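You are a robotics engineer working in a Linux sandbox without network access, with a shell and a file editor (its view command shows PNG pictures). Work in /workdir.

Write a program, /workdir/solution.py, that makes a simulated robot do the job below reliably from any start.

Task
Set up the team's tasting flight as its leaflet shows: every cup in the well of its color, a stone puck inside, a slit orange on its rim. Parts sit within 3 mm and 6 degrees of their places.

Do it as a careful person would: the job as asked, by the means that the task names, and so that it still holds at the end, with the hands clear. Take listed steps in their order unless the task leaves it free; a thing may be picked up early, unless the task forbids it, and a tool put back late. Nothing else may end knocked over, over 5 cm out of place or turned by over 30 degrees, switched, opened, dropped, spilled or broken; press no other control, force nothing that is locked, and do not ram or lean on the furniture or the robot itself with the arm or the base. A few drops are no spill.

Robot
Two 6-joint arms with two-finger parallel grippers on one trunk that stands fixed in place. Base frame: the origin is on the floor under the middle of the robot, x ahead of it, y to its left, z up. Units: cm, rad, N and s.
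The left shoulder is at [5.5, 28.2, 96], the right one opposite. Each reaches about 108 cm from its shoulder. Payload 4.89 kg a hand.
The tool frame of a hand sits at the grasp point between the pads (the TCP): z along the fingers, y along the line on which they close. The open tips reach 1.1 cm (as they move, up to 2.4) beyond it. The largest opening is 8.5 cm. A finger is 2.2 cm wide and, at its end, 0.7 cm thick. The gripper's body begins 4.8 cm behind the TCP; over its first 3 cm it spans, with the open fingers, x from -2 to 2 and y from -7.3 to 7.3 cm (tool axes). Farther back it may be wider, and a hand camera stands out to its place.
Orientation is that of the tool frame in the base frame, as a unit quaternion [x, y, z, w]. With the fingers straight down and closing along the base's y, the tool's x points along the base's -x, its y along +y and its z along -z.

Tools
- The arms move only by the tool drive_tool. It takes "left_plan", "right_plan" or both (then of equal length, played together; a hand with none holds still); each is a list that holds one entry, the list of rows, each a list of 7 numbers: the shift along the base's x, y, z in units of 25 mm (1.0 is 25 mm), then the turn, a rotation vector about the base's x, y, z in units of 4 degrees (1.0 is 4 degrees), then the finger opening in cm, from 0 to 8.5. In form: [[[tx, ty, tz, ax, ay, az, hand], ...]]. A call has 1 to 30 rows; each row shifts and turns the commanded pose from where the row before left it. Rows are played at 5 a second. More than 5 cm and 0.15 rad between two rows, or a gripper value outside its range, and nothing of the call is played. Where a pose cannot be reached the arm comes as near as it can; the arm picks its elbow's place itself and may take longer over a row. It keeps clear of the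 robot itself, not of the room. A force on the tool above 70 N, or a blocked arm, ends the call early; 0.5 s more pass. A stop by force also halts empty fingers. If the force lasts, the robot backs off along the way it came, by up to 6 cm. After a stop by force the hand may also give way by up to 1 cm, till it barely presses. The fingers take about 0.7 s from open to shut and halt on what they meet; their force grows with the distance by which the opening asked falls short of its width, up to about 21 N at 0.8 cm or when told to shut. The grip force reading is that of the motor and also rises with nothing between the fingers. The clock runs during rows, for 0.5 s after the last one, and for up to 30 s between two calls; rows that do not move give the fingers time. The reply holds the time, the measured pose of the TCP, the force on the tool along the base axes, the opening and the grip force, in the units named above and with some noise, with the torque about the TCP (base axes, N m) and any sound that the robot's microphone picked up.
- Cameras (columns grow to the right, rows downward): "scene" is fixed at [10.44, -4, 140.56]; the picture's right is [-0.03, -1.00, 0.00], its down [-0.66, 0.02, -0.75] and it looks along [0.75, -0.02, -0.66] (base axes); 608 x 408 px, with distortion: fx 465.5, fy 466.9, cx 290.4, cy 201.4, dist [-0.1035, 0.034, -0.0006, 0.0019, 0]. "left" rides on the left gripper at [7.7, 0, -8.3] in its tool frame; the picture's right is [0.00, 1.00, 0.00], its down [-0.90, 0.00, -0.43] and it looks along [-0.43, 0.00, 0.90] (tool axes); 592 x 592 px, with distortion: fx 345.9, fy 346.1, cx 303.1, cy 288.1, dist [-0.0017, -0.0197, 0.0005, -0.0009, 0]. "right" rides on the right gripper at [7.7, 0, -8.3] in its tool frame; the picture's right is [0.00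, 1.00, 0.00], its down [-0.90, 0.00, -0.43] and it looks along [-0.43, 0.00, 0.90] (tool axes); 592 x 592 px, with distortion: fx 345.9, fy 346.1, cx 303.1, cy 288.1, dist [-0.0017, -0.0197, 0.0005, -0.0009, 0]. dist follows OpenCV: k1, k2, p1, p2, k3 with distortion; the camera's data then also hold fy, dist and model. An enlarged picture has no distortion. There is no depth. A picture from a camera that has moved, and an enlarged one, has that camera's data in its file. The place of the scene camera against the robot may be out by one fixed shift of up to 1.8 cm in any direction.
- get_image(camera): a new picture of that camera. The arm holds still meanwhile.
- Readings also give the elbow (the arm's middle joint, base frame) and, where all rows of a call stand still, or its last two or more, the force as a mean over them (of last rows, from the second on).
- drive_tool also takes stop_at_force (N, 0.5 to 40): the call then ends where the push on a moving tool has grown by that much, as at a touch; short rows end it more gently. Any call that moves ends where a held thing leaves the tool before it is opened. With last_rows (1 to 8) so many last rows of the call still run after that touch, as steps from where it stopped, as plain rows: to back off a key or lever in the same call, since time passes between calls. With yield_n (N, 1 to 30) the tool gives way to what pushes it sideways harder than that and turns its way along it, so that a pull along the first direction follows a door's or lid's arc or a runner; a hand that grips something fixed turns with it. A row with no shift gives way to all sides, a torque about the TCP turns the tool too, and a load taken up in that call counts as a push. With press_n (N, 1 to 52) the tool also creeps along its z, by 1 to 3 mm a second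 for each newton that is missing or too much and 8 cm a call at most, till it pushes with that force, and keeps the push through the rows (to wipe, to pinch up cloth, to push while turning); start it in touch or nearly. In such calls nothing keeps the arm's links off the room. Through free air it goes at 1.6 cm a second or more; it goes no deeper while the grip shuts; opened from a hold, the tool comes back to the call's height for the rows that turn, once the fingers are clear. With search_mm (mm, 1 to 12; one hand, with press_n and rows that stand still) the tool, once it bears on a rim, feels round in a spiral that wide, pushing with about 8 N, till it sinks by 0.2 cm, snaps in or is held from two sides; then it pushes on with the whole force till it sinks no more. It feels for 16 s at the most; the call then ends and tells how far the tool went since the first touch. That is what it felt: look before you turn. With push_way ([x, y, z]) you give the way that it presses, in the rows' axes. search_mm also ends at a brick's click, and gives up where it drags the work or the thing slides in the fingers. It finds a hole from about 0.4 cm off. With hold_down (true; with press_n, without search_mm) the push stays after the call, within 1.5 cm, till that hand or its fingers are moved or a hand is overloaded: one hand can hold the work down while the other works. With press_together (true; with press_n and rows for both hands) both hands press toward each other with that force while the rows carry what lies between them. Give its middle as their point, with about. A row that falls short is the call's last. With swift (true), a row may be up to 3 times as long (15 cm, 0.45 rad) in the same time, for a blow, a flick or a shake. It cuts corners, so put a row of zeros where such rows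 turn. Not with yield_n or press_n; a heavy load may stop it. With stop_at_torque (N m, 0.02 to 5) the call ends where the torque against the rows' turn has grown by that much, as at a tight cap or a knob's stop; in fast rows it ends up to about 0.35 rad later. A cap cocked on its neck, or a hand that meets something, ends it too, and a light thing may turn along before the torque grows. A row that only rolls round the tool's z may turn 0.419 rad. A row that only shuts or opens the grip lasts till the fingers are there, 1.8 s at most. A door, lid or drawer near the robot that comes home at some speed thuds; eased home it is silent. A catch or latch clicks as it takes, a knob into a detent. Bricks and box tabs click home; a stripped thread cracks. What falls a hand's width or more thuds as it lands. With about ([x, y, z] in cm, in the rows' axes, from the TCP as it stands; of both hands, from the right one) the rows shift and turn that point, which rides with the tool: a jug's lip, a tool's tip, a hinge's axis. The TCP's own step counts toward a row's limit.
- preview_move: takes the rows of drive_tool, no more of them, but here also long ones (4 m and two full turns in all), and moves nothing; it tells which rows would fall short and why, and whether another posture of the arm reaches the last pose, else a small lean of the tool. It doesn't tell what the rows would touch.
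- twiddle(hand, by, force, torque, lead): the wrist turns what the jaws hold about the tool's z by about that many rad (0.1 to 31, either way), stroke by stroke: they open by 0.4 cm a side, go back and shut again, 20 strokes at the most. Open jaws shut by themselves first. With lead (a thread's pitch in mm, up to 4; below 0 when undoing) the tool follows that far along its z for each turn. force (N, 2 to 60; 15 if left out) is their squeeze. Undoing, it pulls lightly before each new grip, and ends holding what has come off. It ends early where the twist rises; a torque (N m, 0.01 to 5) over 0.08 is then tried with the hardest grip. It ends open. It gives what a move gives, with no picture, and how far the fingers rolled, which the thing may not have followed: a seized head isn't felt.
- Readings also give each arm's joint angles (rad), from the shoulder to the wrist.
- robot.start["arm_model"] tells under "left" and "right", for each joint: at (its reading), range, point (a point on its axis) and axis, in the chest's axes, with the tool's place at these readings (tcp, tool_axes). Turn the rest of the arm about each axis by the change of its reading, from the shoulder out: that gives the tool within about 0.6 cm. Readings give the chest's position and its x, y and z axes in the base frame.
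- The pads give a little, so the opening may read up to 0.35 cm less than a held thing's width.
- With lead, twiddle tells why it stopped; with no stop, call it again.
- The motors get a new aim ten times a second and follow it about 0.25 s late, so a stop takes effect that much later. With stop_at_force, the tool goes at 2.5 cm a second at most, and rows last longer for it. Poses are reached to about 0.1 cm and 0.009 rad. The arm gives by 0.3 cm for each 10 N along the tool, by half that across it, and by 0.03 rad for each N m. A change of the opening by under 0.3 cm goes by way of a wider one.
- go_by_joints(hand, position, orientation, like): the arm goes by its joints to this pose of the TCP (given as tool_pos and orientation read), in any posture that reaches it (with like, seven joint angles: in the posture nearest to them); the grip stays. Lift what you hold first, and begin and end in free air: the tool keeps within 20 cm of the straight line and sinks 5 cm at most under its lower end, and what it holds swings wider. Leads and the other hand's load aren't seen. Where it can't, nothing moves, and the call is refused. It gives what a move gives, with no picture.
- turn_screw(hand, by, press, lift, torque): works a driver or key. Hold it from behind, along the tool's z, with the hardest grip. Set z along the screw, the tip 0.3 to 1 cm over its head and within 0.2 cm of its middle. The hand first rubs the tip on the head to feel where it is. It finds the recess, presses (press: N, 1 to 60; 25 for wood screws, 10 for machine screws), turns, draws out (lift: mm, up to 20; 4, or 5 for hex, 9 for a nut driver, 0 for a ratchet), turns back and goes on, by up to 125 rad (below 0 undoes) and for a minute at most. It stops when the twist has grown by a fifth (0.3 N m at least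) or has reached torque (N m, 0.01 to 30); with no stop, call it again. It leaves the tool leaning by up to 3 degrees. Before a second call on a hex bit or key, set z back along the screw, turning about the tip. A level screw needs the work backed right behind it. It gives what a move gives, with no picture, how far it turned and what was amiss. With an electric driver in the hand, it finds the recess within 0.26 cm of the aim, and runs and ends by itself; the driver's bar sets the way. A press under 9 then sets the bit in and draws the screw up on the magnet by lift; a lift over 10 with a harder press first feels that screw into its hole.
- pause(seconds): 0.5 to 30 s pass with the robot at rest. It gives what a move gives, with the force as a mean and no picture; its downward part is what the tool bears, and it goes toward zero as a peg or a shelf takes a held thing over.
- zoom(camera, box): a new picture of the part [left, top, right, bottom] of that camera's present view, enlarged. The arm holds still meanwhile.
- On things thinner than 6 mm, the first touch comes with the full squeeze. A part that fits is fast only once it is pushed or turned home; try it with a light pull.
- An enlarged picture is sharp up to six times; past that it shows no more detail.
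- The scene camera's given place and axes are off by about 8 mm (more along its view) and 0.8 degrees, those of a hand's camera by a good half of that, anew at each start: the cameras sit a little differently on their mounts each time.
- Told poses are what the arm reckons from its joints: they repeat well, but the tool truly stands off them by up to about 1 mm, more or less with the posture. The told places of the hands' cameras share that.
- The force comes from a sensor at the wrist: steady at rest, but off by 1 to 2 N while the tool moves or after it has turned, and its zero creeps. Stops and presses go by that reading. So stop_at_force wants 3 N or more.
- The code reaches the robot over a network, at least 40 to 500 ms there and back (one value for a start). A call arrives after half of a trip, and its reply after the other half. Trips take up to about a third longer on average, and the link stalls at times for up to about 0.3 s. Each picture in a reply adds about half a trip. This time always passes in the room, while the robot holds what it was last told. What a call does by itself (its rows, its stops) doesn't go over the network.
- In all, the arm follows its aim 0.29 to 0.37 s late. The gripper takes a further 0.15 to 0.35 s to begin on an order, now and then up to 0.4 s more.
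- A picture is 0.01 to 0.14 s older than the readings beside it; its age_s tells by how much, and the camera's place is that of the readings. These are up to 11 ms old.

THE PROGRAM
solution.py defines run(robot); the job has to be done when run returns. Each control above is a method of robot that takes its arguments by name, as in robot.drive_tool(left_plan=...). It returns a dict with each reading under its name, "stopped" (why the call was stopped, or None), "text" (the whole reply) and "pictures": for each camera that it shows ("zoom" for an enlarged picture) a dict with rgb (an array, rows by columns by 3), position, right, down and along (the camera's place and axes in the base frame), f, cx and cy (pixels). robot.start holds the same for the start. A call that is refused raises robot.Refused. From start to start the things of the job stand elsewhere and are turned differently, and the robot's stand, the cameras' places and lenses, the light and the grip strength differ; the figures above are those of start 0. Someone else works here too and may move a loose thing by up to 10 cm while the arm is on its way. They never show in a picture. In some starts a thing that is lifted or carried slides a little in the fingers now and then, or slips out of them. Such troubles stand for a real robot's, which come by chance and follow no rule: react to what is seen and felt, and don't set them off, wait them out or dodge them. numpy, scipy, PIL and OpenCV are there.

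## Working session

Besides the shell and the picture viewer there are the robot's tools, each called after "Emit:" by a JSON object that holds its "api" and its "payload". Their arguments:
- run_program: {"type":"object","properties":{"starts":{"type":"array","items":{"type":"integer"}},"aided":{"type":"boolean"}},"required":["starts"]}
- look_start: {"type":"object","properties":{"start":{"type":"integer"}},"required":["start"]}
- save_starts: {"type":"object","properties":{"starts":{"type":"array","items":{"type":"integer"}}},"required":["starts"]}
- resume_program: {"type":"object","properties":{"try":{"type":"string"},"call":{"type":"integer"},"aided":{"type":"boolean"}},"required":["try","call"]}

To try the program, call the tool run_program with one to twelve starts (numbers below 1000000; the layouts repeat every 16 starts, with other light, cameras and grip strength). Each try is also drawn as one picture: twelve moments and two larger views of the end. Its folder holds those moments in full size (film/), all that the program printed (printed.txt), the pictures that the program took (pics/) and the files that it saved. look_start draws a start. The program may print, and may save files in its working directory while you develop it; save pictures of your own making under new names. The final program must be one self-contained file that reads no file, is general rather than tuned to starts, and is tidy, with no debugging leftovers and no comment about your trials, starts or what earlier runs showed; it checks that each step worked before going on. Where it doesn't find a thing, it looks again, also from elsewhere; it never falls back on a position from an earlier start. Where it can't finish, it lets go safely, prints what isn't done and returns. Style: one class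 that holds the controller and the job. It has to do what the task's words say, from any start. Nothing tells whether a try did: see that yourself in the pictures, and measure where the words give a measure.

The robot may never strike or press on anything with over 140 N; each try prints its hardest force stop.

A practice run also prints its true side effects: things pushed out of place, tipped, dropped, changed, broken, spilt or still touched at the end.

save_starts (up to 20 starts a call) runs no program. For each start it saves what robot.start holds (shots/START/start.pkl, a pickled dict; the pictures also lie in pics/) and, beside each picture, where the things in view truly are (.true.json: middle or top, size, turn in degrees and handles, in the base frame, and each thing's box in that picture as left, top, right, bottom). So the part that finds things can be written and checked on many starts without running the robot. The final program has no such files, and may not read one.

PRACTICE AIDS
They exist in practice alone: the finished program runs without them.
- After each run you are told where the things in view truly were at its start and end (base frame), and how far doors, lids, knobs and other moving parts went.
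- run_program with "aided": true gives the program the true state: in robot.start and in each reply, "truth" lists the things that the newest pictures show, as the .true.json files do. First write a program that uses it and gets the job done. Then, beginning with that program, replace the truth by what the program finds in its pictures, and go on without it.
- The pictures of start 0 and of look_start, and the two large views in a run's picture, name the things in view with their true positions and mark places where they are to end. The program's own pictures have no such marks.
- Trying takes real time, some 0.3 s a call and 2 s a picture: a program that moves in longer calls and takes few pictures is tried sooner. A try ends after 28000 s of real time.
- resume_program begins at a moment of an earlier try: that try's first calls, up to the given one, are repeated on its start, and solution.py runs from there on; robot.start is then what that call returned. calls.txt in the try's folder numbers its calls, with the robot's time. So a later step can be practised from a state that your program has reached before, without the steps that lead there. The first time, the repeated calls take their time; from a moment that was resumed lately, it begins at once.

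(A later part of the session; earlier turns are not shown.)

```bash
cd /workdir; cat dev/p0_head.py
```

```text
"""Set up the tasting flight as its leaflet shows: cups, then pucks, then oranges.

Lengths are in cm and angles in degrees. A pose of a hand is [x, y, z, yaw, lean]:
the tool points down, is leant about its closing axis (above zero: away from its
camera's side) and is then turned about the vertical. The board's frame has its
origin in the middle well and its x toward the blade.
"""
import collections
import itertools
from types import SimpleNamespace

import cv2
import numpy as np
from scipy.optimize import least_squares, linear_sum_assignment
from scipy.spatial.transform import Rotation

HANDS = ("left", "right")
OPEN = 8.5
ROUNDS = 20  # of surveying and building, at the most
PATIENCE = 5  # so many rounds in a row may fail at one step
STRAIGHT = 2.4  # so far above a part's place the hand moves only up and down
CAMERA = np.array([7.7, 0.0, -8.3])
CAMERA_AXIS = np.array([-0.43, 0.0, 0.903])

# The kit. HUES gives the middle and half the range of each color's hue, in the order of the wells.
HUES = {"red": (5, 4), "yellow": (49, 4), "green": (118, 30), "pink": (320, 28), "blue": (218, 14)}
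TABLE = 74.0
BOARD_TOP, WELL_FLOOR, WELL_PITCH = 1.8, 0.9, 8.4
CUP_RADIUS, CUP_HEIGHT, CUP_FLOOR, RIM_MIDDLE = 2.6, 5.6, 1.4, 2.475
PUCK_RADIUS, PUCK_HEIGHT = 1.5, 1.6
ORANGE_RADIUS, ORANGE_THICK, SLIT_DEPTH = 2.7, 0.7, 1.5
RACK_TOP, RACK_FLOOR, RACK_PITCH = 1.2, 0.5, 4.4
ORANGE_BEARING = 55.0
LEAFLET_LEAN = 25.0

# A map of the table in the board's frame.
MAP_CELL = 0.4
MAP_X, MAP_Y = np.arange(-52, 52, MAP_CELL), np.arange(-24, 42, MAP_CELL)


def turn(axis, degrees):
    """Rotation matrices about the axis 0, 1 or 2."""
    angle = np.radians(np.asarray(degrees, float))
    i, j = (axis + 1) % 3, (axis + 2) % 3
    matrix = np.zeros(angle.shape + (3, 3))
    matrix[..., axis, axis] = 1
    matrix[..., i, i] = matrix[..., j, j] = np.cos(angle)
    matrix[..., j, i], matrix[..., i, j] = np.sin(angle), -np.sin(angle)
    return matrix


def upright(pose):
    """Axes of a thing with this pose that stands upright at zero lean."""
    return turn(2, pose[..., 3]) @ turn(1, -pose[..., 4])


def tool_axes(pose):
    return upright(pose) * [-1, 1, -1]


def wrap(degrees, period=360):
    return (degrees + period / 2) % period - period / 2


def bearing(vector):
    return np.degrees(np.arctan2(vector[..., 1], vector[..., 0]))


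def tip_reach(opening):
    """How far the finger tips stand beyond the TCP."""
    return np.sqrt(5.7 ** 2 - (opening / 2 - 0.6) ** 2) - 3.28


def hand_balls(opening):
    """Balls (x, y, z, radius) in the tool frame that cover fingers, gripper and camera."""
    tip, half = tip_reach(opening), opening / 2
    balls = [(7.7, 0, -9.5, 2.8), (4.5, 0, -11, 2.5), (-5.5, 0, -13, 3.2), (0, 0, -7.2, 2.4)]
    balls += [(0, 0, z, 4.4) for z in (-10.5, -14, -18, -22, -26)]
    for side in (-1, 1):
        balls += [(x, side * (half + 0.35), tip - z, 0.4) for x in (-0.75, 0, 0.75) for z in (0.4, 1.4)]
        balls += [(x, side * (half + 0.6), tip - 2.7, 0.7) for x in (-0.5, 0.5)]
        balls += [(0, side * (half + 1.0), tip - 4.6, 1.5), (0, side * (half / 2 + 3.2), -6.8, 2.1),
                  (0, side * 3.0, -6.8, 2.1)]
    return np.array(balls)


def prism(middle, half, yaw=0.0, rounding=0.0, axes=None):
    """An obstacle: a box whose outline in its own xy plane is widened by the rounding."""
    return np.asarray(middle, float), turn(2, yaw) if axes is None else axes, np.asarray(half, float), rounding


def prism_distance(shape, points):
    middle, axes, half, rounding = shape
    beyond = np.abs((points - middle) @ axes) - half
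    across = np.hypot(np.maximum(beyond[..., 0], 0), np.maximum(beyond[..., 1], 0)) - rounding
    across += np.minimum(np.maximum(beyond[..., 0], beyond[..., 1]), 0)
    above = beyond[..., 2]
    return np.hypot(np.maximum(across, 0), np.maximum(above, 0)) + np.minimum(np.maximum(across, above), 0)


def board_shapes(place, yaw):
    """The board's tray, handle and blade, given a function that places board coordinates."""
    return [prism(place(1.5, -0.4), [23.5, 4.1, BOARD_TOP], yaw), prism(place(-27, -0.4), [6, 1.6, BOARD_TOP], yaw),
            prism(place(29, 3.5), [7.5, 3.8, BOARD_TOP + 0.1], yaw + 42)]


ON_BOARD = np.min([prism_distance(shape, np.stack(np.broadcast_arrays(MAP_X, MAP_Y[:, None], 0), -1))
                   for shape in board_shapes(lambda x, y: [x, y, 0], 0)], axis=0) < 0.3


def project(view, points):
    """Pixels of points in the base frame; NaN for those far out of the view."""
    local = (points - view.position) @ view.axes
    depth = np.where(local[..., 2] > 1, local[..., 2], np.nan)
    x, y = local[..., 0] / depth, local[..., 1] / depth
    k1, k2, p1, p2, k3 = view.dist
    r2 = x * x + y * y
    r2 = np.where(r2 < 1.8, r2, np.nan)
    gain = 1 + r2 * (k1 + r2 * (k2 + r2 * k3))
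    return view.centre + view.focal * np.stack([x * gain + 2 * p1 * x * y + p2 * (r2 + 2 * x * x),
                                                y * gain + 2 * p2 * x * y + p1 * (r2 + 2 * y * y)], -1)


def sample(image, pixels):
    """The image's values at a 2-D array of pixels; zero outside of it."""
    return cv2.remap(image, np.nan_to_num(pixels, nan=-9).astype(np.float32), None, cv2.INTER_LINEAR)


def hide(view, points):
    """Leave out of the view what a convex body with these corners covers."""
    local = (points - view.position) @ view.axes
    pixels = view.centre + view.focal * local[:, :2] / np.maximum(local[:, 2:], 0.5)
    cv2.fillConvexPoly(view.clear, cv2.convexHull(pixels.round().astype(np.int32)), 0)


def ring_mean(image, inner, outer, cell):
    size = int(outer / cell)
    radius = np.hypot(*np.mgrid[-size:size + 1, -size:size + 1]) * cell
    kernel = ((radius >= inner) & (radius <= outer)).astype(np.float32)
    return cv2.filter2D(image, -1, kernel / kernel.sum())


def peaks(image, count, apart):
    """The (row, column, value) of the highest spots, at least `apart` cells from each other."""
    image, found = image.copy(), []
    for _ in range(count):
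        row, column = np.unravel_index(image.argmax(), image.shape)
        found.append((row, column, image[row, column]))
        cv2.circle(image, (int(column), int(row)), int(apart), -9, -1)
    return found


def best_stamps(image, stamp, size, cell, angles, count):
    """Where the turned weights stamp(x, y) answer best to the image: a list of (answer, row, column, angle)."""
    ys, xs = np.mgrid[-size:size + cell / 2:cell, -size:size + cell / 2:cell]
    answers = []
    for angle in angles:
        c, s = turn(2, angle)[:2, 0]
        kernel = stamp(c * xs + s * ys, c * ys - s * xs).astype(np.float32)
        answers.append(cv2.filter2D(image.astype(np.float32), -1, kernel / kernel[kernel > 0].sum(),
                                    borderType=cv2.BORDER_CONSTANT))
    answers = np.array(answers)
    return [(value, row, column, angles[answers[:, row, column].argmax()])
            for row, column, value in peaks(answers.max(0), count, 3 / cell)]


def hsv(view):
    return cv2.split(cv2.cvtColor(cv2.GaussianBlur(view.rgb, (0, 0), 0.8).astype(np.float32) / 255,
                                  cv2.COLOR_RGB2HSV))


def tints(view):
    """For each color of the kit, a picture of how well each pixel shows it."""
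    if "tints" not in view.fields:
        hue, saturation, value = hsv(view)
        strength = np.clip(saturation * value / (value + 0.05) / 0.3, 0, 1)
        view.fields["tints"] = [strength * np.exp(-(np.maximum(np.abs(wrap(hue - middle)) - half, 0) / 8) ** 2)
                                for middle, half in HUES.values()]
    return view.fields["tints"]


def edge_field(view, blur):
    """The color gradient's outer product (xx, xy, yy) at each pixel."""
    if blur not in view.fields:
        lab = cv2.cvtColor(view.rgb.astype(np.float32) / 255, cv2.COLOR_RGB2Lab) * np.float32([0.8, 1, 1])
        lab = cv2.GaussianBlur(lab, (0, 0), blur)
        gx, gy = (cv2.Scharr(lab, -1, k, 1 - k, scale=blur / 32) for k in (1, 0))
        view.fields[blur] = np.dstack([(gx * gx).sum(2), (gx * gy).sum(2), (gy * gy).sum(2)])
    return view.fields[blur]


def circle(radius, z, count=48, eye=None, facing=0):
    """Points and tangents of a level circle; with facing, of its half toward (+1) or away from (-1) the eye."""
    angle = np.linspace(0, 2 * np.pi, count, endpoint=False)
    out = np.column_stack([np.cos(angle), np.sin(angle), np.zeros(count)])
    lines = np.hstack([out * radius + [0, 0, z], np.cross([0, 0, 1], out)])
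    return lines[facing * (out @ eye - radius) > 0] if facing else lines


def segment(start, end, count):
    start, end = np.array(start, float), np.array(end, float)
    points = start + (np.arange(count)[:, None] + 0.5) / count * (end - start)
    return np.hstack([points, np.tile((end - start) / np.linalg.norm(end - start), (count, 1))])


def through(lines, eye, radius, z):
    """Which of the points are seen through a level round opening."""
    points = lines[:, :3]
    crossing = points + (eye - points) * ((z - points[:, 2:]) / (eye[2] - points[:, 2:]))
    return np.hypot(crossing[:, 0], crossing[:, 1]) < radius


def well_outline(eye):
    floor = circle(2.49, WELL_FLOOR, 96)
    return np.vstack([floor[through(floor, eye, 2.6, 1.6)], circle(2.64, 1.6, 64), circle(2.83, BOARD_TOP, 48)])


def puck_outline(eye):
    return np.vstack([circle(1.48, 1.45, 64, eye, -1), circle(1.42, 1.5, 48, eye, 1), circle(1.48, 0, 48, eye, 1)])


def rim_outline(eye):
    return np.vstack([circle(2.57, CUP_HEIGHT - 0.02, 80), circle(2.31, CUP_HEIGHT - 0.02, 80),
                      circle(2.61, CUP_HEIGHT - 0.25, 48, eye, 1), circle(2.33, CUP_HEIGHT - 0.25, 32, eye, -1)])


def cup_outline(eye):
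    floor = circle(2.3, CUP_FLOOR, 64)
    return np.vstack([rim_outline(eye), floor[through(floor, eye, 2.3, CUP_HEIGHT)], circle(2.61, CUP_FLOOR, 64),
                      circle(2.56, 0.05, 48, eye, 1)])


def wheel_outline(eye, radius, thickness, low):
    """The two edges of a wheel on the y axis above the angle `low`, and its ends as seen from the eye."""
    toward = np.pi / 2 - np.arctan2(eye[0], eye[2])
    spread = np.arccos(min(radius / np.hypot(eye[0], eye[2]), 1))
    first, last = max(low, toward - spread), min(np.pi - low, toward + spread)
    lines = []
    for y in (-thickness / 2, thickness / 2):
        angle = np.linspace(*((low, np.pi - low) if eye[1] / y > 1 else (first, last)), 40)
        out = np.column_stack([np.cos(angle), np.zeros(40), np.sin(angle)])
        lines.append(np.hstack([out * radius + [0, y, 0], np.cross([0, 1, 0], out)]))
    for angle in (first, last):
        x, z = radius * np.cos(angle), radius * np.sin(angle)
        lines.append(segment([x, -0.43 * thickness, z], [x, 0.43 * thickness, z], 16))
    return np.vstack(lines)


def edgewise_outline(eye):
    """A puck that stands on its edge."""
    lift = np.array([0, 0, PUCK_RADIUS, 0, 0, 0])
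    return wheel_outline(eye - lift[:3], PUCK_RADIUS - 0.02, PUCK_HEIGHT - 0.03, -np.pi / 2) + lift


def orange_outline(eye):
    return wheel_outline(eye, ORANGE_RADIUS, ORANGE_THICK, 0.0)


def racked_outline(eye):
    return wheel_outline(eye, ORANGE_RADIUS, ORANGE_THICK, np.arcsin((RACK_TOP - RACK_FLOOR) / ORANGE_RADIUS))


def loose_outline(eye):
    """A whole orange, with its cut and its slit where a face of it shows."""
    if abs(eye[1]) < 0.2 * eye[2]:
        return orange_outline(eye)
    face = np.array([0, np.copysign(ORANGE_THICK / 2, eye[1]), 0, 0, 0, 0])
    arc = circle(ORANGE_RADIUS, 0, 72)[1:36, [0, 2, 1, 3, 5, 4]]
    cut = np.vstack([segment([0.3 * side, 0, 0], [2.6 * side, 0, 0], 10) for side in (-1, 1)])
    slit = np.vstack([segment([x, 0, 0.1], [x, 0, SLIT_DEPTH - 0.1], 6) for x in (-0.21, 0.21)])
    behind = np.vstack([arc[arc[:, :3] @ eye > ORANGE_RADIUS ** 2], cut[:len(cut) * bool(eye[2] < 0)]])
    return np.vstack([arc + face, cut + face, slit + face, behind - face])


def slice_outline(eye, outline=loose_outline):
    """An orange whose y runs along its cut, so that it leans over onto a face."""
    return outline(eye[[1, 0, 2]])[:, [1, 0, 2, 4, 3, 5]]


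def slumped_outline(eye):
    """An orange that leans against a wall of its slot."""
    return slice_outline(eye, racked_outline)


def rack_outline(eye):
    """The rack's top, with its x along the slots, and the ends of the slots."""
    corners = [(x, y, RACK_TOP) for x, y in ((-3.5, -11.5), (3.5, -11.5), (3.5, 11.5), (-3.5, 11.5))]
    lines = [segment(corners[k - 1], corners[k], 30 if k % 2 else 60) for k in range(4)]
    for y in (np.arange(5) - 2) * RACK_PITCH:
        side = y + np.sign(eye[1] - y) * 0.4
        lines.append(segment([-2.6, side, RACK_TOP], [2.6, side, RACK_TOP], 10))
    return np.vstack(lines)


def edge_response(view, lines, poses, blur):
    """Edge strength across and along the lines for each pose, and whether each point is in view."""
    axes = upright(poses).transpose(0, 2, 1)
    pixels = project(view, poses[:, None, :3] + lines[:, :3] @ axes)
    middle = len(poses) // 2
    along = project(view, poses[middle, :3] + (lines[:, :3] + 0.05 * lines[:, 3:]) @ axes[middle]) - pixels[middle]
    tx, ty = np.nan_to_num(along / np.linalg.norm(along, axis=1, keepdims=True)).T
    xx, xy, yy = np.moveaxis(sample(edge_field(view, blur), pixels), 2, 0)
    across = np.maximum(xx * ty * ty - 2 * xy * tx * ty + yy * tx * tx, 0)
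    return across, np.maximum(xx + yy - across, 0), sample(view.clear, pixels) > 0.99


def fit_outline(views, outline, pose, spans):
    """The pose within the spans (along its own yaw's axes) at which the outline lies best on the pictures' edges.

    Returns the pose, the share of its visible points that lie on an edge, and the share that is visible.
    """
    pose, spans = np.array(pose, float), np.array(spans, float)
    scale = max(view.focal[0] / np.linalg.norm(view.position - pose[:3]) for view in views)
    free = np.count_nonzero(spans)
    fine = 1.5 / scale * np.array([1, 1, 1, 15, 15])
    counts = np.minimum(np.ceil(spans / fine), (0, 60, 22, 8, 4, 3)[free]).astype(int)
    steps = spans / np.maximum(counts, 1)
    while True:
        blur = float(np.clip(np.round((steps / fine).max()), 1, 6))
        offsets = np.stack(np.meshgrid(*[np.arange(-n, n + 1) for n in counts], indexing="ij"), -1).reshape(-1, 5)
        poses = offsets * steps
        poses[:, :3] = poses[:, :3] @ turn(2, pose[3]).T
        poses += pose
        total, responses = 0, []
        for view in views:
            lines = outline((view.position - pose[:3]) @ upright(pose))
            across, along, seen = edge_response(view, lines, poses, blur)
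            strength = across ** 0.25 - 0.5 * along ** 0.25
            total = total + np.where(seen, strength, np.mean(strength[seen]) if seen.any() else 0).sum(1)
            responses.append(((across > 6 * along + 0.5) & seen, seen))
        best = np.argmax(total - 1e-6 * np.abs(offsets).sum(1))
        pose = poses[best]
        if (steps / fine).max() < 0.08:
            hits, seen = (np.concatenate([response[k][best] for response in responses]) for k in (0, 1))
            return pose, hits.sum() / max(seen.sum(), 1), seen.mean()
        counts, steps = np.minimum(counts, 3 if free < 4 else 2), steps / 2


def edge_layers(view):
    """For each of eight directions, a picture of where a plain edge runs that way."""
    if "layers" not in view.fields:
        xx, xy, yy = cv2.split(edge_field(view, 1.0))
        layers = []
        for tx, ty in turn(2, np.arange(8) * 22.5)[:, :2, 0]:
            across = np.maximum(xx * ty * ty - 2 * xy * tx * ty + yy * tx * tx, 0)
            plain = np.float32((across > 5 * (xx + yy - across)) * np.minimum(np.sqrt(across) / 2.5, 1))
            layers.append(cv2.dilate(plain, np.ones((3, 3))) * view.clear + 0.3 * (1 - view.clear))
        view.fields["layers"] = np.array(layers)
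    return view.fields["layers"]


def scan_outline(views, outline, poses, span):
    """A quick, rough search among these poses and their level shifts by up to the span: (score, pose)."""
    steps = np.arange(-span, span, 0.2)
    shifts = np.array(list(itertools.product(steps, steps, [0], [0], [0])))
    scores = np.zeros((len(poses), len(shifts)))
    for view, (score, pose) in itertools.product(views, zip(scores, poses)):
        layers, axes = edge_layers(view), upright(pose)
        lines = outline((view.position - pose[:3]) @ axes)[::2]
        points = pose[:3] + lines[:, :3] @ axes.T
        pixels, middle = project(view, points), points.mean(0)
        directions = bearing(project(view, points + 0.05 * lines[:, 3:] @ axes.T) - pixels) / 22.5
        cells = np.nan_to_num([directions, pixels[:, 1], pixels[:, 0]]).round().astype(int)
        moves = np.nan_to_num(project(view, middle + shifts[:, :3]) - project(view, middle)).round().astype(int)
        index = np.ravel_multi_index(cells, layers.shape, mode=("wrap", "clip", "clip"))
        score += layers.take(index + moves @ [[1], [layers.shape[2]]], mode="clip").mean(1)
    row, column = np.unravel_index(scores.argmax(), scores.shape)
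    return scores[row, column] / len(views), poses[row] + shifts[column]


def warmth(view):
    """How much redder than blue each pixel is: high on wood, highest on oranges, near zero on stone and paper."""
    red, green, blue = cv2.split(cv2.GaussianBlur(view.rgb, (0, 0), 0.8).astype(np.float32))
    return (red - blue) / (red + blue + 12)


def stoniness(view):
    """One where a pixel is grey and not bright."""
    _, saturation, value = hsv(view)
    return np.float32((saturation * value < 0.08 + 0.17 * value) & (value < 0.7))


# For each kind of part: its outline; its shape (half length, half thickness, rounding, height); the opening
# that goes round it, the one that holds it and the one that lets it go; the leans of the hand that suit it;
# the angle from the tool's z at which the camera is to see it and its place; how far it can slide down the pads.
# Oranges are soft and are held gently. A slice is an orange that lies on a face; it is pinched by its ends.
KINDS = {
    "cup": SimpleNamespace(
        step="cup", outline=cup_outline, shape=(0, 0, CUP_RADIUS, CUP_HEIGHT), wide=8.5, tight=4.0, loose=6.9,
        leans=(0, 10, -10, 20, -20, -30, -38, -45, -52), sight=12, slide=3.2),
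    "puck": SimpleNamespace(
        step="puck", outline=puck_outline, shape=(0, 0, PUCK_RADIUS, PUCK_HEIGHT), wide=5.4, tight=1.8, loose=4.2,
        leans=(0, 8, -8, 16, -16, 24, -24, -32), sight=12, slide=1.1),
    "orange": SimpleNamespace(
        step="orange", outline=orange_outline, shape=(ORANGE_RADIUS, ORANGE_THICK / 2, 0, ORANGE_RADIUS), wide=2.8, tight=0.35,
        loose=2.4, leans=(0, 6, -6, 12, -12, 18, -18, 24, -24), sight=4, slide=1.1),
    "slice": SimpleNamespace(
        step="orange", outline=slice_outline, shape=(ORANGE_THICK / 2, ORANGE_RADIUS, 0, ORANGE_RADIUS), wide=6.6, tight=5.05,
        loose=6.6, leans=(38, 33, 43, -52, 90, -90, 75, -75, 60), sight=12, slide=2.6)}
STEPS = ("cup", "puck", "orange")
TIP_HEIGHT = 0.45
RIGHTED_HEIGHT = 1.5  # the fingers that stand a slice up reach at most so far below its cut
UP = np.array([0, 0, 1.0, 0, 0])


def new_part(kind, pose, well=None, color=None):
    """A part of the kit; one that is in its place has the number of its well. Colors are numbered like the wells."""
    return SimpleNamespace(kind=kind, pose=np.array(pose, float), well=well, color=color, centred=False, fallen=False)


def alike_poses(kind, pose):
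    """The poses in which a part looks the same as in this one."""
    turns = np.arange(0, 360, 10 if KINDS[kind].shape[2] else 180)
    poses = pose + np.outer(turns, [0, 0, 0, 1, 0])
    poses[:, 4] *= np.cos(np.radians(turns))
    return poses


def width_of(kind):
    return 2 * sum(KINDS[kind].shape[1:3])


def planned_grip(kind, lean):
    """The pose of a part in the frame of the leaning hand that holds it upright."""
    corner = 1.1 * abs(np.sin(np.radians(lean)))
    if kind == "slice":
        over_middle = 0.12 + 1.1 * np.cos(np.radians(lean)) - ORANGE_THICK / 2
        tips = [-np.sign(lean) * over_middle, 0, 0.3 - corner * (abs(lean) < 90)]
        return np.array([*([0, 0, -tip_reach(width_of(kind))] - turn(1, lean) @ tips), 0, -lean])
    height, bite = {"cup": (4.3, 2.06), "puck": (TIP_HEIGHT + 0.55 + corner, 0.55),
                    "orange": (SLIT_DEPTH + 0.75, 0.5)}[kind]
    return np.array([*([0, 0, bite - tip_reach(width_of(kind))] - height * turn(1, lean)[:, 2]), 0, -lean])


def touch_grip(lean):
    """The pose, in the frame of the leaning hand, of the spot on a puck that its shut fingers press."""
    angle = np.radians(lean)
    tips = np.array([1.3 * np.tan(angle), 0, 1.1 * abs(np.sin(angle))])
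    return np.array([*([0, 0, -tip_reach(0)] - turn(1, lean) @ tips), 0, -lean])


def grip_of(hand_pose, pose):
    return np.concatenate([(pose[:3] - hand_pose[:3]) @ upright(hand_pose), pose[3:] - hand_pose[3:]])


def carried(hand_pose, grip):
    """The pose of the part in a hand with this pose."""
    return np.concatenate([hand_pose[:3] + upright(hand_pose) @ grip[:3], hand_pose[3:] + grip[3:]])


def holding(poses, grip):
    """The poses of the hand that give the part these poses."""
    poses = np.array(poses, float)
    poses[..., 3:] -= grip[3:]
    poses[..., :3] -= upright(poses) @ grip[:3]
    return poses


def hull(kind, pose, margin):
    """Points on the surface of a part that has grown by the margin."""
    length, thickness, rounding, height = KINDS[kind].shape
    if rounding:
        points = np.vstack([circle(rounding + margin, z, 12)[:, :3] for z in (-margin, height + margin)])
    else:
        arc = circle(ORANGE_RADIUS + margin, 0, 16)[:9]
        points = np.vstack([arc[:, [0, 2, 1]] + [0, side * (ORANGE_THICK / 2 + margin), 0] for side in (-1, 1)])
        points = points if length > thickness else points[:, [1, 0, 2]]
    return pose[:3] + points @ upright(pose).T


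def middle_of(part):
    return hull(part.kind, part.pose, 0).mean(0)


def held_balls(kind, grip):
    """Balls in the tool frame that outline a held part."""
    points = hull(kind, grip, -0.3)
    return np.column_stack([points * [-1, 1, -1], np.full(len(points), 0.3)])


def shape_of(part):
    length, thickness, rounding, height = KINDS[part.kind].shape
    axes = upright(part.pose)
    return prism(part.pose[:3] + axes[:, 2] * height / 2, [length, thickness, height / 2], rounding=rounding, axes=axes)


class Trouble(Exception):
    """A step did not work out."""
```

```bash
cd /workdir; cat dev/p1_ctrl.py
```

```text
class TastingFlight:
    """The controller of the two arms and the job."""

    def __init__(self, robot):
        self.robot = robot
        self.state = dict(robot.start)
        self.opening = {hand: OPEN for hand in HANDS}
        self.aim = {hand: self.reading(hand) for hand in HANDS}
        self.mount = {}
        self.table = TABLE
        self.board = self.rack = self.leaflet = None
        self.parts = []
        self.load = {hand: None for hand in HANDS}
        self.misses = collections.Counter()  # rounds in a row that have failed, by step
        self.tried = []  # the places where a hand has gone for an orange
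        self.mishaps = []  # the places where a hand has broken its work off, the latest first
        self.links = {}
        for hand in HANDS:
            model = robot.start["arm_model"][hand]
            point, axis = np.array(model["point"]), np.array(model["axis"])
            across, camera = axis[1], robot.start["pictures"][hand]
            lengths = [np.linalg.norm(np.cross(point[k + 1] - point[k], across)) for k in (2, 3)]
            self.links[hand] = SimpleNamespace(
                base=point[0] + robot.start["chest position"], spin=np.sign(axis[0][2]),
                shoulder=(point[1] - point[0]) @ across, offset=(point[5] - point[0]) @ across,
                upper=lengths[0], fore=lengths[1], wrist=abs((point[6] - point[5]) @ axis[5]),
                tool=abs((model["tcp"] - point[5]) @ axis[6]),
                lever=np.array([camera[key] for key in ("right", "down", "along")])
                @ (camera["position"] - np.array(robot.start[hand + "_tool_pos"])))

    # ------------------------------------------------------------------ arm model

    def pose(self, hand):
        axes = Rotation.from_quat(self.state[hand + "_orientation"]).as_matrix()
        heading = np.degrees(self.state[hand + "_joint angles"][0]) * self.links[hand].spin
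        yaw = heading + wrap(bearing(axes[:, 1]) - 90 - heading)
        lean = np.degrees(np.arctan2(axes[:, 2] @ turn(2, yaw)[:, 0], -axes[2, 2]))
        return np.array([*self.state[hand + "_tool_pos"], yaw, lean])

    def posture(self, hand, poses):
        """Heading, elbow bend, wrist roll and a cover of balls for the arm at each pose."""
        link, axes = self.links[hand], tool_axes(poses)
        wrist = poses[:, :3] - link.tool * axes[:, :, 2] - link.base
        radius = np.maximum(np.hypot(wrist[:, 0], wrist[:, 1]), abs(link.offset) + 0.01)
        heading = bearing(wrist) - np.degrees(np.arcsin(link.offset / radius))
        ahead, across = turn(2, heading)[:, :, 0], turn(2, heading)[:, :, 1]
        forward = np.cross(axes[:, :, 2], across)
        square = np.linalg.norm(forward, axis=1)
        forward /= np.maximum(square, 1e-6)[:, None]
        knuckle = wrist - link.wrist * forward - link.offset * across
        out, span = (knuckle * ahead).sum(1), np.linalg.norm(knuckle, axis=1)
        bend = np.degrees(np.arccos(np.clip(
            (span ** 2 - link.upper ** 2 - link.fore ** 2) / (2 * link.upper * link.fore), -1, 1)))
        rise = np.arctan2(knuckle[:, 2], out) + np.arccos(np.clip(
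            (span ** 2 + link.upper ** 2 - link.fore ** 2) / (2 * link.upper * span), -1, 1))
        elbow = link.upper * (np.cos(rise)[:, None] * ahead + np.sin(rise)[:, None] * [0, 0, 1])
        roll = np.degrees(np.arctan2((np.cross(forward, axes[:, :, 0]) * axes[:, :, 2]).sum(1),
                                     -(forward * axes[:, :, 0]).sum(1)))
        balls = [(elbow * t + link.shoulder * across, 6.5) for t in np.linspace(0, 1, 5)]
        balls += [(elbow + (knuckle - elbow) * t, 5.2) for t in np.linspace(0, 1, 7)]
        balls += [(knuckle + link.offset * across * t, 5.2) for t in (-0.2, 0.5, 1.0)]
        balls += [(wrist - link.wrist * forward * t, 4.8) for t in (0.5, 1.3)]
        return SimpleNamespace(
            heading=heading, bend=bend, roll=roll, ahead=ahead, span=span,
            reached=(bend > 7) & (bend < 155) & (np.abs(roll) < 168) & (out > 8) & (square > 0.45),
            centres=np.stack([centre for centre, _ in balls], 1) + link.base,
            radii=np.array([size for _, size in balls]))

    def unwound(self, hand, poses):
        """The same poses, with the yaw that the wrist can take without passing its stop."""
        poses = np.array(poses, float, ndmin=2)
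        heading = self.posture(hand, poses).heading
        poses[:, 3] = heading + wrap(poses[:, 3] - heading)
        return poses

    def within_reach(self, hand, poses):
        """The same poses, drawn toward the arm's base where the elbow would be stretched."""
        link, flat = self.links[hand], np.array(poses, float, ndmin=2)
        arm = self.posture(hand, flat)
        flat[:, :3] -= arm.ahead * np.clip(arm.span - (link.upper + link.fore) * np.cos(np.radians(8)), 0, 4)[:, None]
        return flat.reshape(np.shape(poses))

    def cover(self, hand, poses, tool_balls):
        arm = self.posture(hand, poses)
        centres = poses[:, None, :3] + tool_balls[:, :3] @ tool_axes(poses).transpose(0, 2, 1)
        return arm, np.concatenate([centres, arm.centres], 1), np.concatenate([tool_balls[:, 3], arm.radii])

    def clearance(self, hand, poses, tool_balls, obstacles, with_other=True):
        """The least room at each pose; -inf where the arm does not reach it."""
        arm, centres, radii = self.cover(hand, poses, tool_balls)
        room = np.full(len(poses), -np.inf)
        centres = centres[arm.reached]
        margin = radii + np.where(radii > 2, 0.8, 0)
        least = np.full(len(centres), np.inf)
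        for shape in obstacles:
            least = np.minimum(least, (prism_distance(shape, centres) - margin).min(1, initial=np.inf))
        other = self.other(hand)
        _, others, sizes = self.cover(other, self.pose(other)[None], hand_balls(OPEN))
        large = radii > 1
        for centre, size in zip(others[0][sizes > 1], sizes[sizes > 1]) if with_other else ():
            gap = np.linalg.norm(centres[:, large] - centre, axis=2) - radii[large] - size - 3
            least = np.minimum(least, gap.min(1, initial=np.inf))
        room[arm.reached] = least
        return room

    @staticmethod
    def other(hand):
        return HANDS[1 - HANDS.index(hand)]

    # ------------------------------------------------------------------ controller

    def call(self, control, **arguments):
        reply = getattr(self.robot, control)(**arguments)
        self.state.update(reply)
        return reply

    def reading(self, hand):
        return np.array(self.state[hand + "_tool_pos"]), Rotation.from_quat(self.state[hand + "_orientation"])

    def play(self, hand, poses, rest=0, **options):
        """Drive through the poses, one row each. Returns why it stopped early, or None.

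        Rows count from the commanded pose, which the arm meets only to within a millimeter, so that pose is tracked.
        """
        poses = np.vstack([poses, np.tile(poses[-1], (rest, 1))])
        for first in range(0, len(poses), 30):
            place, axes = self.aim[hand]
            places = np.vstack([place, poses[first:first + 30, :3]])
            axes = Rotation.concatenate([axes, Rotation.from_matrix(tool_axes(poses[first:first + 30]))])
            turns = (axes[1:] * axes[:-1].inv()).as_rotvec(degrees=True)
            rows = np.column_stack([np.diff(places, axis=0) / 2.5, turns / 4, np.full(len(turns), self.opening[hand])])
            stopped = self.call("drive_tool", **{hand + "_plan": [rows.round(6).tolist()]}, **options)["stopped"]
            place, measured = self.reading(hand)
            last, end = len(rows), places[-1]
            if stopped:
                last = 1 + np.linalg.norm(places[1:] + places[:-1] - 2 * place, axis=1).argmin()
                way = places[last] - places[last - 1]
                end = places[last] + way * (way @ (place - places[last])) / max(way @ way, 1e-6)
            off, askew = place - end, (measured * axes[last].inv()).as_rotvec(degrees=True)
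            trust = 0.0 if options else 0.2
            self.aim[hand] = (end + off * np.where(np.abs(off) > 0.18, 1, trust), Rotation.from_rotvec(
                askew * np.where(np.abs(askew) > 0.7, 1, trust), degrees=True) * axes[last])
            if stopped:
                return stopped
        return None

    def stand(self, hand, rows, **options):
        return self.call("drive_tool", **{hand + "_plan": [[[0.0] * 6 + [float(self.opening[hand])]] * rows]}, **options)

    def set_fingers(self, hand, opening):
        rows = 8 if opening < self.opening[hand] else 3
        self.opening[hand] = opening
        self.stand(hand, rows)

    def leg(self, hand, start, goal, step, swing=False):
        """Poses from start to goal: on a straight line, or in a swing about the arm's base."""
        count = int(np.ceil(max(np.linalg.norm(goal[:3] - start[:3]) * (1.3 if swing else 1) / step,
                                np.linalg.norm(goal[3:] - start[3:]) / min(7.5, 2.4 * step), 1)))
        share = np.linspace(0, 1, count + 1)[1:, None]
        poses = start + share * (goal - start)
        if swing:
            base = self.links[hand].base[:2]
            ends = [complex(*(pose[:2] - base)) for pose in (start, goal)]
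            flat = (abs(ends[0]) + share * (abs(ends[1]) - abs(ends[0]))) * np.exp(
                1j * (np.angle(ends[0]) + share * np.angle(ends[1] / ends[0])))
            poses[:, :2] = base + np.hstack([flat.real, flat.imag])
        return poses

    def route(self, hand, goal, tool_balls, obstacles, step):
        """The lowest clear way to the goal, or None."""
        start, goal = self.pose(hand), self.unwound(hand, goal)[0]
        wanted = min(1.2, self.clearance(hand, np.array([start, goal]), tool_balls, obstacles).min() - 0.1)
        base = self.links[hand].base
        lowest = min(start[2], goal[2])
        for height, inward, swing in itertools.chain(
                itertools.product(lowest + np.array([0, 2, 4, 6, 9, 13, 18]), [0], (False, True)),
                itertools.product(lowest + np.array([4, 9, 18, 28]), (6, 15, 30), (False, True))):
            corners = [start]
            for end in (start, goal):
                corner = end.copy()
                corner[2] = max(end[2], height)
                out = end[:2] - base[:2]
                corner[:2] -= out / np.linalg.norm(out) * np.clip(np.linalg.norm(out) - 55, 0, inward)
                corners.append(corner)
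            corners.append(goal)
            legs = [(a, b, swing and k == 1) for k, (a, b) in enumerate(zip(corners, corners[1:]))
                    if k == 1 or np.abs(a - b).max() > 0.01]
            probes = np.vstack([self.leg(hand, a, b, 1.2, curved) for a, b, curved in legs])
            room = self.clearance(hand, probes, tool_balls, obstacles).min()
            if np.isfinite(room) and room >= wanted:
                return np.vstack([self.leg(hand, a, b, step, curved) for a, b, curved in legs])
        return None

    def travel(self, hand, goal):
        load = self.load[hand]
        balls = hand_balls(width_of(load.part.kind) if load else self.opening[hand])
        if load:
            balls = np.vstack([balls, held_balls(load.part.kind, load.grip)])
        poses = self.route(hand, goal, balls, self.obstacles(), 3.5 if load else 4.5)
        if poses is None:
            raise Trouble(f"no clear way for the {hand} hand")
        stopped = self.play(hand, poses, rest=1)
        if stopped or np.linalg.norm(self.pose(hand)[:3] - poses[-1, :3]) > 1:
            raise Trouble(f"the {hand} hand did not arrive ({stopped})")

    def glide(self, hand, corners, **options):
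        """Go on straight lines through corners (pose, step per row). Returns why it stopped early, or None."""
        start, legs = self.pose(hand), []
        for pose, step in corners:
            pose = self.unwound(hand, pose)[0]
            legs.append(self.leg(hand, start, pose, step))
            start = pose
        return self.play(hand, np.vstack(legs), rest=1, **options)

    def lower(self, hand, goal, slow=0.0, beyond=0.0, force=4.0):
        """Come down on the goal and up to `beyond` past it till a touch, gently from `slow` cm above it.

        Returns how far above the goal the hand ended.
        """
        for _ in range(2):
            height = self.pose(hand)[2] - goal[2]
            stages = [(STRAIGHT, 0.5), (slow, 0.5), (-beyond, 0.1)]
            corners = [(goal + UP * height, 0.1)] * bool(height <= STRAIGHT)
            corners += [(goal + UP * level, step) for level, step in stages if level < height]
            if not self.glide(hand, corners, stop_at_force=force) or self.pose(hand)[2] - goal[2] < STRAIGHT:
                break
        return self.pose(hand)[2] - goal[2]

    def lift(self, hand, goal):
        """Go straight up, and then on to the goal."""
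        start = self.pose(hand)
        corner = start + UP * np.clip(goal[2] - start[2], 0, STRAIGHT)
        return self.glide(hand, [(corner, 0.8), (goal, 1.8)])

    def park(self, hand):
        base = self.links[hand].base
        side = np.sign(base[1])
        goal = np.array([base[0] + 40, base[1] + 6 * side, self.table + 38, 25 * side, 0])
        if np.linalg.norm(self.pose(hand)[:3] - goal[:3]) > 2:
            self.travel(hand, goal)

    # ------------------------------------------------------------------ the room

    def on_board(self, x, y=0.0, z=0.0):
        """Base-frame points from coordinates in the board's frame, z above the table."""
        local = np.stack(np.broadcast_arrays(x, y, z), -1)
        return local @ turn(2, self.board[2]).T + [self.board[0], self.board[1], self.table]

    def fixtures(self):
        """The obstacles that are no work: table, robot's stand and leaflet."""
        shapes = [prism([0, 0, self.table - 50], [500, 500, 50]), prism([6, 0, 75], [14, 60, 5]),
                  prism([0, 0, 110], [0, 0, 50], rounding=5)]
        if self.board is None:
            return shapes + [prism([100, 0, self.table], [80, 200, 22])]
        x, y, skew, half = (0, 19, 0, 32) if self.leaflet is None else (*self.leaflet, 21.5)
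        axes = turn(2, self.board[2] + skew) @ turn(0, -LEAFLET_LEAN)
        return shapes + [prism(self.on_board(x, y) + axes @ [0, 5, 14.5], [half, 5, 15], axes=axes)]

    def ceiling(self):
        """The height over which nothing of the kit stands, wherever it is."""
        tops = [part.pose[2] + KINDS[part.kind].shape[3] for part in self.parts]
        return max([self.table + WELL_FLOOR + CUP_HEIGHT] + tops)

    def obstacles(self):
        """What a traveling hand keeps clear of."""
        return self.fixtures() + [prism([100, 0, self.ceiling() - 50], [80, 200, 50])]

    # ------------------------------------------------------------------ seeing

    def view(self, camera, picture):
        axes = np.column_stack([picture["right"], picture["down"], picture["along"]])
        view = SimpleNamespace(
            camera=camera, rgb=np.ascontiguousarray(picture["rgb"]), fields={},
            told_position=np.array(picture["position"]), told_axes=axes,
            focal=np.array([picture["f"], picture.get("fy", picture["f"])]),
            centre=np.array([picture["cx"], picture["cy"]]), dist=picture.get("dist", np.zeros(5)),
            clear=np.ones(picture["rgb"].shape[:2], np.float32))
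        if camera in HANDS:
            view.told_position = self.state[camera + "_tool_pos"] + axes @ self.links[camera].lever
        self.remount(view, self.mount.get(camera, np.zeros(6)))
        if camera in HANDS:
            self.hide_hand(view)
        return view

    def hide_hand(self, view):
        """Mark the pixels that the hand's own fingers and body cover."""
        pose, opening = self.pose(view.camera), self.state[view.camera + "_finger_gap"]
        tip, half = tip_reach(opening), opening / 2
        margin = 0.1 if view.camera in self.mount else 0.6
        parts = [((-1.1, 1.1), (half, half + 0.8), (tip - 3.8, tip)),
                 ((-0.8, 0.8), (half + 0.5, half + 1.5), (tip - 5, tip - 1.5)),
                 ((-1.6, 1.6), (half + 0.4, half + 3.2), (-7, tip - 3.6)),
                 ((-2, 2), (0, 7.3), (-7.5, -4.8)), ((-3.2, 3.2), (0, 2.2), (-7.5, -5.4))]
        for part, side in itertools.product(parts, (-1, 1)):
            corners = np.array(list(itertools.product(*[(low - margin, high + margin) for low, high in part])))
            hide(view, pose[:3] + corners * [1, side, 1] @ tool_axes(pose).T)

    @staticmethod
    def remount(view, error):
        """Correct the view's place and axes by the camera's mounting error (shift, turn)."""
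        view.position = view.told_position + view.told_axes @ error[:3]
        view.axes = view.told_axes @ Rotation.from_rotvec(error[3:], degrees=True).as_matrix()
        return view

    def look(self, camera):
        return self.view(camera, self.call("get_image", camera=camera)["pictures"][camera])

    def viewpoint(self, hand, target, distance, yaw, lean):
        """A clear pose near the one asked from which the hand's camera sees the target."""
        options = np.array(list(itertools.product(
            (0, -20, 20, -40, 40, -70, 70), (0, 10, -10, 20, 30, 45), (0, 6, 12, 20))), float)
        poses = np.zeros((len(options), 5))
        poses[:, 3:] = options[:, :2] + [yaw, lean]
        sight = turn(1, 7.0) @ CAMERA_AXIS
        offsets = CAMERA + (distance + options[:, 2:]) * sight
        poses[:, :3] = target - np.einsum("nij,nj->ni", tool_axes(poses), offsets)
        usable = self.clearance(hand, poses, hand_balls(OPEN), self.obstacles()) > 2
        usable &= self.posture(hand, poses).bend > 18
        if not usable.any():
            return None
        return poses[np.argmin(np.where(usable, np.abs(options) @ [0.4, 1, 1.5], np.inf))]

    def spot_board(self, view):
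        """Find the row of five colored wells anywhere in the view: (score, [x, y, yaw])."""
        cell = 0.5
        xs, ys = np.arange(15, 125, cell), np.arange(-100, 100, cell)
        pixels = project(view, np.stack(np.broadcast_arrays(xs, ys[:, None], self.table + 1.2), -1))
        spots = []
        for tint in tints(view):
            flat = sample(tint, pixels)
            spots.append(np.sqrt(np.clip(ring_mean(flat, 0, 1.8, cell) - ring_mean(flat, 3.2, 4, cell), 0, 1)))
        best = (0.0, None)
        for yaw in np.arange(-180, 180, 2.0):
            step = turn(2, yaw)[:2, 0] * WELL_PITCH / cell
            total = sum(cv2.warpAffine(spot, np.column_stack([np.eye(2), (2 - k) * step]), spot.shape[::-1])
                        for k, spot in enumerate(spots))
            row, column = np.unravel_index(total.argmax(), total.shape)
            if total[row, column] > best[0]:
                best = (total[row, column], np.array([xs[column], ys[row], yaw]))
        return best
```

```bash
cd /workdir; cat dev/p2_see.py
```

```text
    def calibrate(self, views):
        """Fit the mounting error of one camera, and the board's pose, to the wells in its views."""
        camera = views[0].camera
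        steps = (np.arange(5) - 2) * WELL_PITCH
        by_hand = camera in HANDS
        score, board = max((self.spot_board(view) for view in views[:2]), key=lambda found: found[0])
        if score < 2.7:
            raise Trouble(f"the {camera} camera does not see the board")
        doubt = [0.6] * 6 + [99] * 3 if by_hand else [1.5] * 6 + [0.01] * 3
        guess = np.concatenate([np.zeros(6), board if by_hand else self.board])

        def wells(pose, z):
            return np.array([*pose[:2], self.table + z]) + steps[:, None] * turn(2, pose[2])[:, 0]

        def misfit(x):
            places = wells(x[6:], 1.2)
            errors = [(project(self.remount(view, x[:6]), places[k]) - pixel) / view.focal[0]
                      * np.linalg.norm(view.position - places[k]) / 0.05 for view, k, pixel in sightings]
            return np.concatenate(errors + [(x - guess) / doubt])

        solution = np.concatenate([np.zeros(6), board])
        for span in (1.6, 0.4):
            sightings = []
            for view, (k, well) in itertools.product(views, enumerate(wells(solution[6:], 0))):
                pose, share, seen = fit_outline([self.remount(view, solution[:6])], well_outline,
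                                                [*well, 0, 0], [span, span, 0, 0, 0])
                if seen > 0.85 and share > 0.6:
                    sightings.append((view, k, project(view, pose[:3] + [0, 0, 1.2])))
            if len(sightings) < 2 * len(views):
                raise Trouble(f"the {camera} camera sees too few wells")
            solution = least_squares(misfit, solution, loss="soft_l1", f_scale=1.5).x
        self.mount[camera], self.board = solution[:6], solution[6:]
        for view in views:
            self.remount(view, solution[:6])

    def from_above(self, views, pictures, z):
        """The mean of one picture per view on the map of the table, and where any view saw the map."""
        points = self.on_board(MAP_X, MAP_Y[:, None], z)
        total = weight = 0
        for view, picture in zip(views, pictures):
            pixels = project(view, points)
            seen = (sample(view.clear, pixels) > 0.99) * np.float32(1 if view.camera in HANDS else 0.3)
            total, weight = total + seen * sample(picture, pixels), weight + seen
        return total / np.maximum(weight, 1e-6), weight > 0

    def map_point(self, row, column):
        return self.on_board(MAP_X[column], MAP_Y[row])

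    def confirm(self, views, outline, pose, spans):
        """Fit the outline in those views that show most of it: (pose, share of it on edges)."""
        pose = np.array(pose, float)
        showing = [view for view in views if edge_response(
            view, outline((view.position - pose[:3]) @ upright(pose)), pose[None], 1.0)[2].mean() > 0.6]
        showing.sort(key=lambda view: np.linalg.norm(view.position - pose[:3]))
        showing = [view for view in showing if view.camera in HANDS][:3] or showing[:1]
        if not showing:
            return pose, 0.0
        return fit_outline(showing, outline, pose, spans)[:2]

    def find_board(self, views):
        """Refine the board's pose on its wells and on the cups in them. Returns the wells that are not plainly empty."""
        places, filled, spans = {}, [], [1.6, 1.6, 0, 0, 0]
        for well in range(5):
            seat = self.place_of("cup", well)
            empty = self.confirm(views, well_outline, seat - UP * WELL_FLOOR, spans)
            cup = self.confirm(views, cup_outline, seat, spans)
            pose, share = max(empty, cup, key=lambda found: found[1])
            self.log("well", well, float(empty[1]), float(cup[1]))
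            if share > 0.6:
                places[(well - 2) * WELL_PITCH] = pose[:2]
            filled += [well] * bool(empty[1] < max(cup[1] + 0.2, 0.6))
        if len(places) < 3:
            raise Trouble("too few wells are seen")

        def misfit(board):
            return np.concatenate([board[:2] + x * turn(2, board[2])[:2, 0] - place for x, place in places.items()])

        self.board = least_squares(misfit, self.board, loss="soft_l1", f_scale=0.05).x
        return filled

    @staticmethod
    def find_puck_in(view, cup):
        """How a puck is in the cup ("flat", "edgewise", "askew" or None), and its pose."""
        middle = cup.pose + UP * CUP_FLOOR
        inside = np.vstack([circle(0.45 * k, 1.0, 8 * k) for k in range(1, 5)])[:, :3]
        if sample(stoniness(view), project(view, middle[:3] + inside)[None]).mean() < 0.18:
            return None, middle
        flat, flat_share, _ = fit_outline([view], puck_outline, middle, [0.95, 0.95, 0, 0, 0])
        if flat_share > 0.75:
            return "flat", flat
        pose, share, _ = max((fit_outline([view], edgewise_outline, [*middle[:3], yaw, 0], [1, 1, 0, 12, 0])
                              for yaw in range(0, 180, 20)), key=lambda found: found[1])
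        if flat_share > max(share - 0.08, 0.6):
            return "flat", flat
        return ("edgewise", pose) if share > 0.65 else ("askew", middle)

    @staticmethod
    def color_votes(views, pose):
        """How strongly the views show each color on the foot of a cup with this pose; one for the strongest."""
        rings = np.vstack([circle(1.0, CUP_FLOOR), circle(2.0, CUP_FLOOR), circle(2.0, 0.7)])[:, :3]
        votes = np.full(len(HUES), 1e-3)
        for view in views:
            pixels = project(view, pose[:3] + rings @ upright(pose).T)[None]
            weights = sample(view.clear, pixels) * (1 - sample(stoniness(view), pixels))
            votes += [(sample(tint, pixels) * weights).mean() for tint in tints(view)]
        return votes / votes.max()

    def find_cups(self, views, colors):
        """The cups of these colors that stand on the table.

        Light shifts all hues alike, so the colors are shared out among the cups and not read one by one.
        """
        answer = np.zeros(ON_BOARD.shape)
        for color in colors:
            flat, _ = self.from_above(views, [tints(view)[color] for view in views], CUP_FLOOR)
            answer = np.maximum(answer, ring_mean(flat, 0, 2.4, MAP_CELL) - 0.5 * ring_mean(flat, 3.4, 4.4, MAP_CELL))
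        poses, scores = [], np.zeros((0, len(colors)))
        for row, column, value in peaks(answer * ~ON_BOARD, len(colors) + 7, 4 / MAP_CELL):
            if value < 0.08:
                break
            pose, share = self.confirm(views, cup_outline, [*self.map_point(row, column), 0, 0], [2, 2, 0, 0, 0])
            self.log('cup', round(float(value), 2), round(float(share), 2))
            if share > 0.6 and all(np.linalg.norm(pose - other) > 4 for other in poses):
                poses, scores = poses + [pose], np.vstack([scores, share * self.color_votes(views, pose)[colors]])
        self.log('colors', scores.round(2).tolist())
        return [new_part("cup", poses[i], color=colors[j])
                for i, j in zip(*linear_sum_assignment(-scores)) if scores[i, j] > 0.25]

    def find_pucks(self, views):
        """The poses of the pucks that lie on the table."""
        flat, seen = self.from_above(views, [warmth(view) for view in views], PUCK_HEIGHT)
        wood = np.median(flat[seen & ~ON_BOARD & (np.abs(MAP_Y) < 15)[:, None]])
        grey = np.clip((wood - flat) / 0.25, 0, 1) * seen
        answer = ring_mean(grey, 0, 1.3, MAP_CELL) - ring_mean(grey, 2.2, 3.0, MAP_CELL)
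        answer[ON_BOARD] = 0
        found = [(*self.confirm(views, puck_outline, [*self.map_point(row, column), 0, 0], [1, 1, 0, 0, 0]), value)
                 for row, column, value in peaks(answer, 10, 2.5 / MAP_CELL) if value > 0.3]
        found = [one for one in found if not any(
            part.kind == "cup" and np.linalg.norm(part.pose[:2] - one[0][:2]) < 3.5 for part in self.parts)]
        self.log('pucks', [(round(float(x[1]), 2), round(float(x[2]), 2)) for x in found])
        found.sort(key=lambda one: -one[1] - one[2])
        return [pose for pose, share, _ in found if share > 0.7]

    def find_rack(self, views):
        """The pose of the rack, by the oranges that stand out on its pale top, or None."""
        flat, seen = self.from_above(views, [warmth(view) for view in views], RACK_TOP + 0.5)
        free = seen & ~ON_BOARD
        contrast = np.clip(flat - np.median(flat[free & (np.abs(MAP_Y) < 15)[:, None]]), -0.2, 0.2) * free

        def stamp(x, y):
            beyond = np.maximum(np.abs(x) - 3.5, np.abs(y) - 11.5)
            from_slot = np.abs(wrap(y, RACK_PITCH))
            slots = (from_slot < 0.7) & (np.abs(x) < 2.4) & (np.abs(y) < 10)
            return 2.5 * slots - (beyond < 0) * (from_slot > 1.3) + 0.35 * (beyond > 0.4) * (beyond < 2)

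        guesses = [[*self.map_point(row, column), self.board[2] + angle, 0]
                   for _, row, column, angle in best_stamps(contrast, stamp, 15, MAP_CELL, range(0, 180, 3), 4)]
        guesses += [] if self.rack is None else [self.rack]
        pose, share = max((self.confirm(views, rack_outline, guess, [1.5, 1.5, 0, 6, 0]) for guess in guesses),
                          key=lambda found: found[1])
        self.log('rack', float(share))
        return pose if share > 0.75 else None

    def slots(self):
        """The poses of oranges in the rack's slots."""
        return [carried(self.rack, np.array([0, k * RACK_PITCH, RACK_FLOOR, 0, 0]))
                for k in range(-2, 3) if self.rack is not None]

    def tries(self, pose):
        return sum(np.linalg.norm(pose[:3] - place) < 1.2 for place in self.tried)

    def find_fallen(self, views, spot):
        """What may be oranges around the spot, in a slot or standing or lying on anything: a list of (score, part)."""
        for view, part in itertools.product(views, self.parts):
            if part.kind == "orange":
                hide(view, hull(part.kind, part.pose, 0.2))
        levels = self.table + np.array([0, RACK_TOP, BOARD_TOP, WELL_FLOOR + CUP_HEIGHT])
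        standing = [[0, 0, z, yaw, 0] for z in (*levels, self.table + RACK_TOP / 2) for yaw in range(0, 180, 6)]
        lying = [[0, 0, z + ORANGE_THICK / 2, yaw, 90] for z in levels for yaw in range(0, 360, 8)]
        guesses, found = [], []
        for shift in itertools.product(range(-8, 9, 4), repeat=2):
            tile = np.array([*(spot[:2] + shift), 0, 0, 0])
            ring = tile[:3] + circle(3.5, self.table + 2, 12)[:, :3]
            showing = [view for view in views if sample(view.clear, project(view, ring)[None]).mean() > 0.6]
            guesses += [(*scan_outline(showing, outline, tile + poses, 2.0), kind, outline, showing)
                        for kind, outline, poses in (("orange", loose_outline, standing), ("slice", slice_outline, lying))
                        if len(showing) > 1]
        for score, guess, kind, outline, showing in sorted(guesses, key=lambda one: -one[0])[:8]:
            level = fit_outline(showing, outline, guess, [0.4, 0.4, 0, 5, 0])
            tilted = fit_outline(showing, outline, guess, [0.4, 0.4, 0.4, 5, 20])
            pose, share, _ = level if level[1] > tilted[1] - 0.04 else tilted
            found.append(((score + share) / 2, new_part(kind, pose)))
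        for slot in self.slots():
            if self.tries(slot) and views and np.linalg.norm(slot[:2] - spot[:2]) < 12:
                pose, share, _ = fit_outline(views, slumped_outline, slot + [0, 0, 0, 90, 0], [0.25, 0.3, 0, 0, 18])
                found.append((share + 0.1 * (abs(pose[4]) < 19), new_part("orange", slot)))
        cups = [shape_of(part) for part in self.parts if part.kind == "cup"]
        return [(score - 0.03 * self.tries(part.pose), part) for score, part in found
                if all(prism_distance(cup, middle_of(part)) > 0 for cup in cups)]

    def find_leaflet(self, views):
        """The leaflet's lower edge in the board's frame as (x, y, skew), or None."""
        flat, seen = self.from_above(views, [warmth(view) for view in views], 0)
        wood = np.median(flat[seen & ~ON_BOARD & (np.abs(MAP_Y) < 15)[:, None]])
        paper = (np.clip((wood - flat) / 0.15, 0, 1) - 0.5) * seen * (MAP_Y > 8)[:, None]

        def stamp(x, y):
            return (np.abs(y) < 2) * np.where(np.abs(x) < 21, np.sign(y), -0.5 * (np.abs(x) < 25))

        value, row, column, angle = best_stamps(paper, stamp, 26, MAP_CELL, range(-30, 31, 2), 1)[0]
        self.log('leaflet', value)
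        return (MAP_X[column], MAP_Y[row], angle) if value > 0.3 else None

    def log(self, *a):
        pass
```

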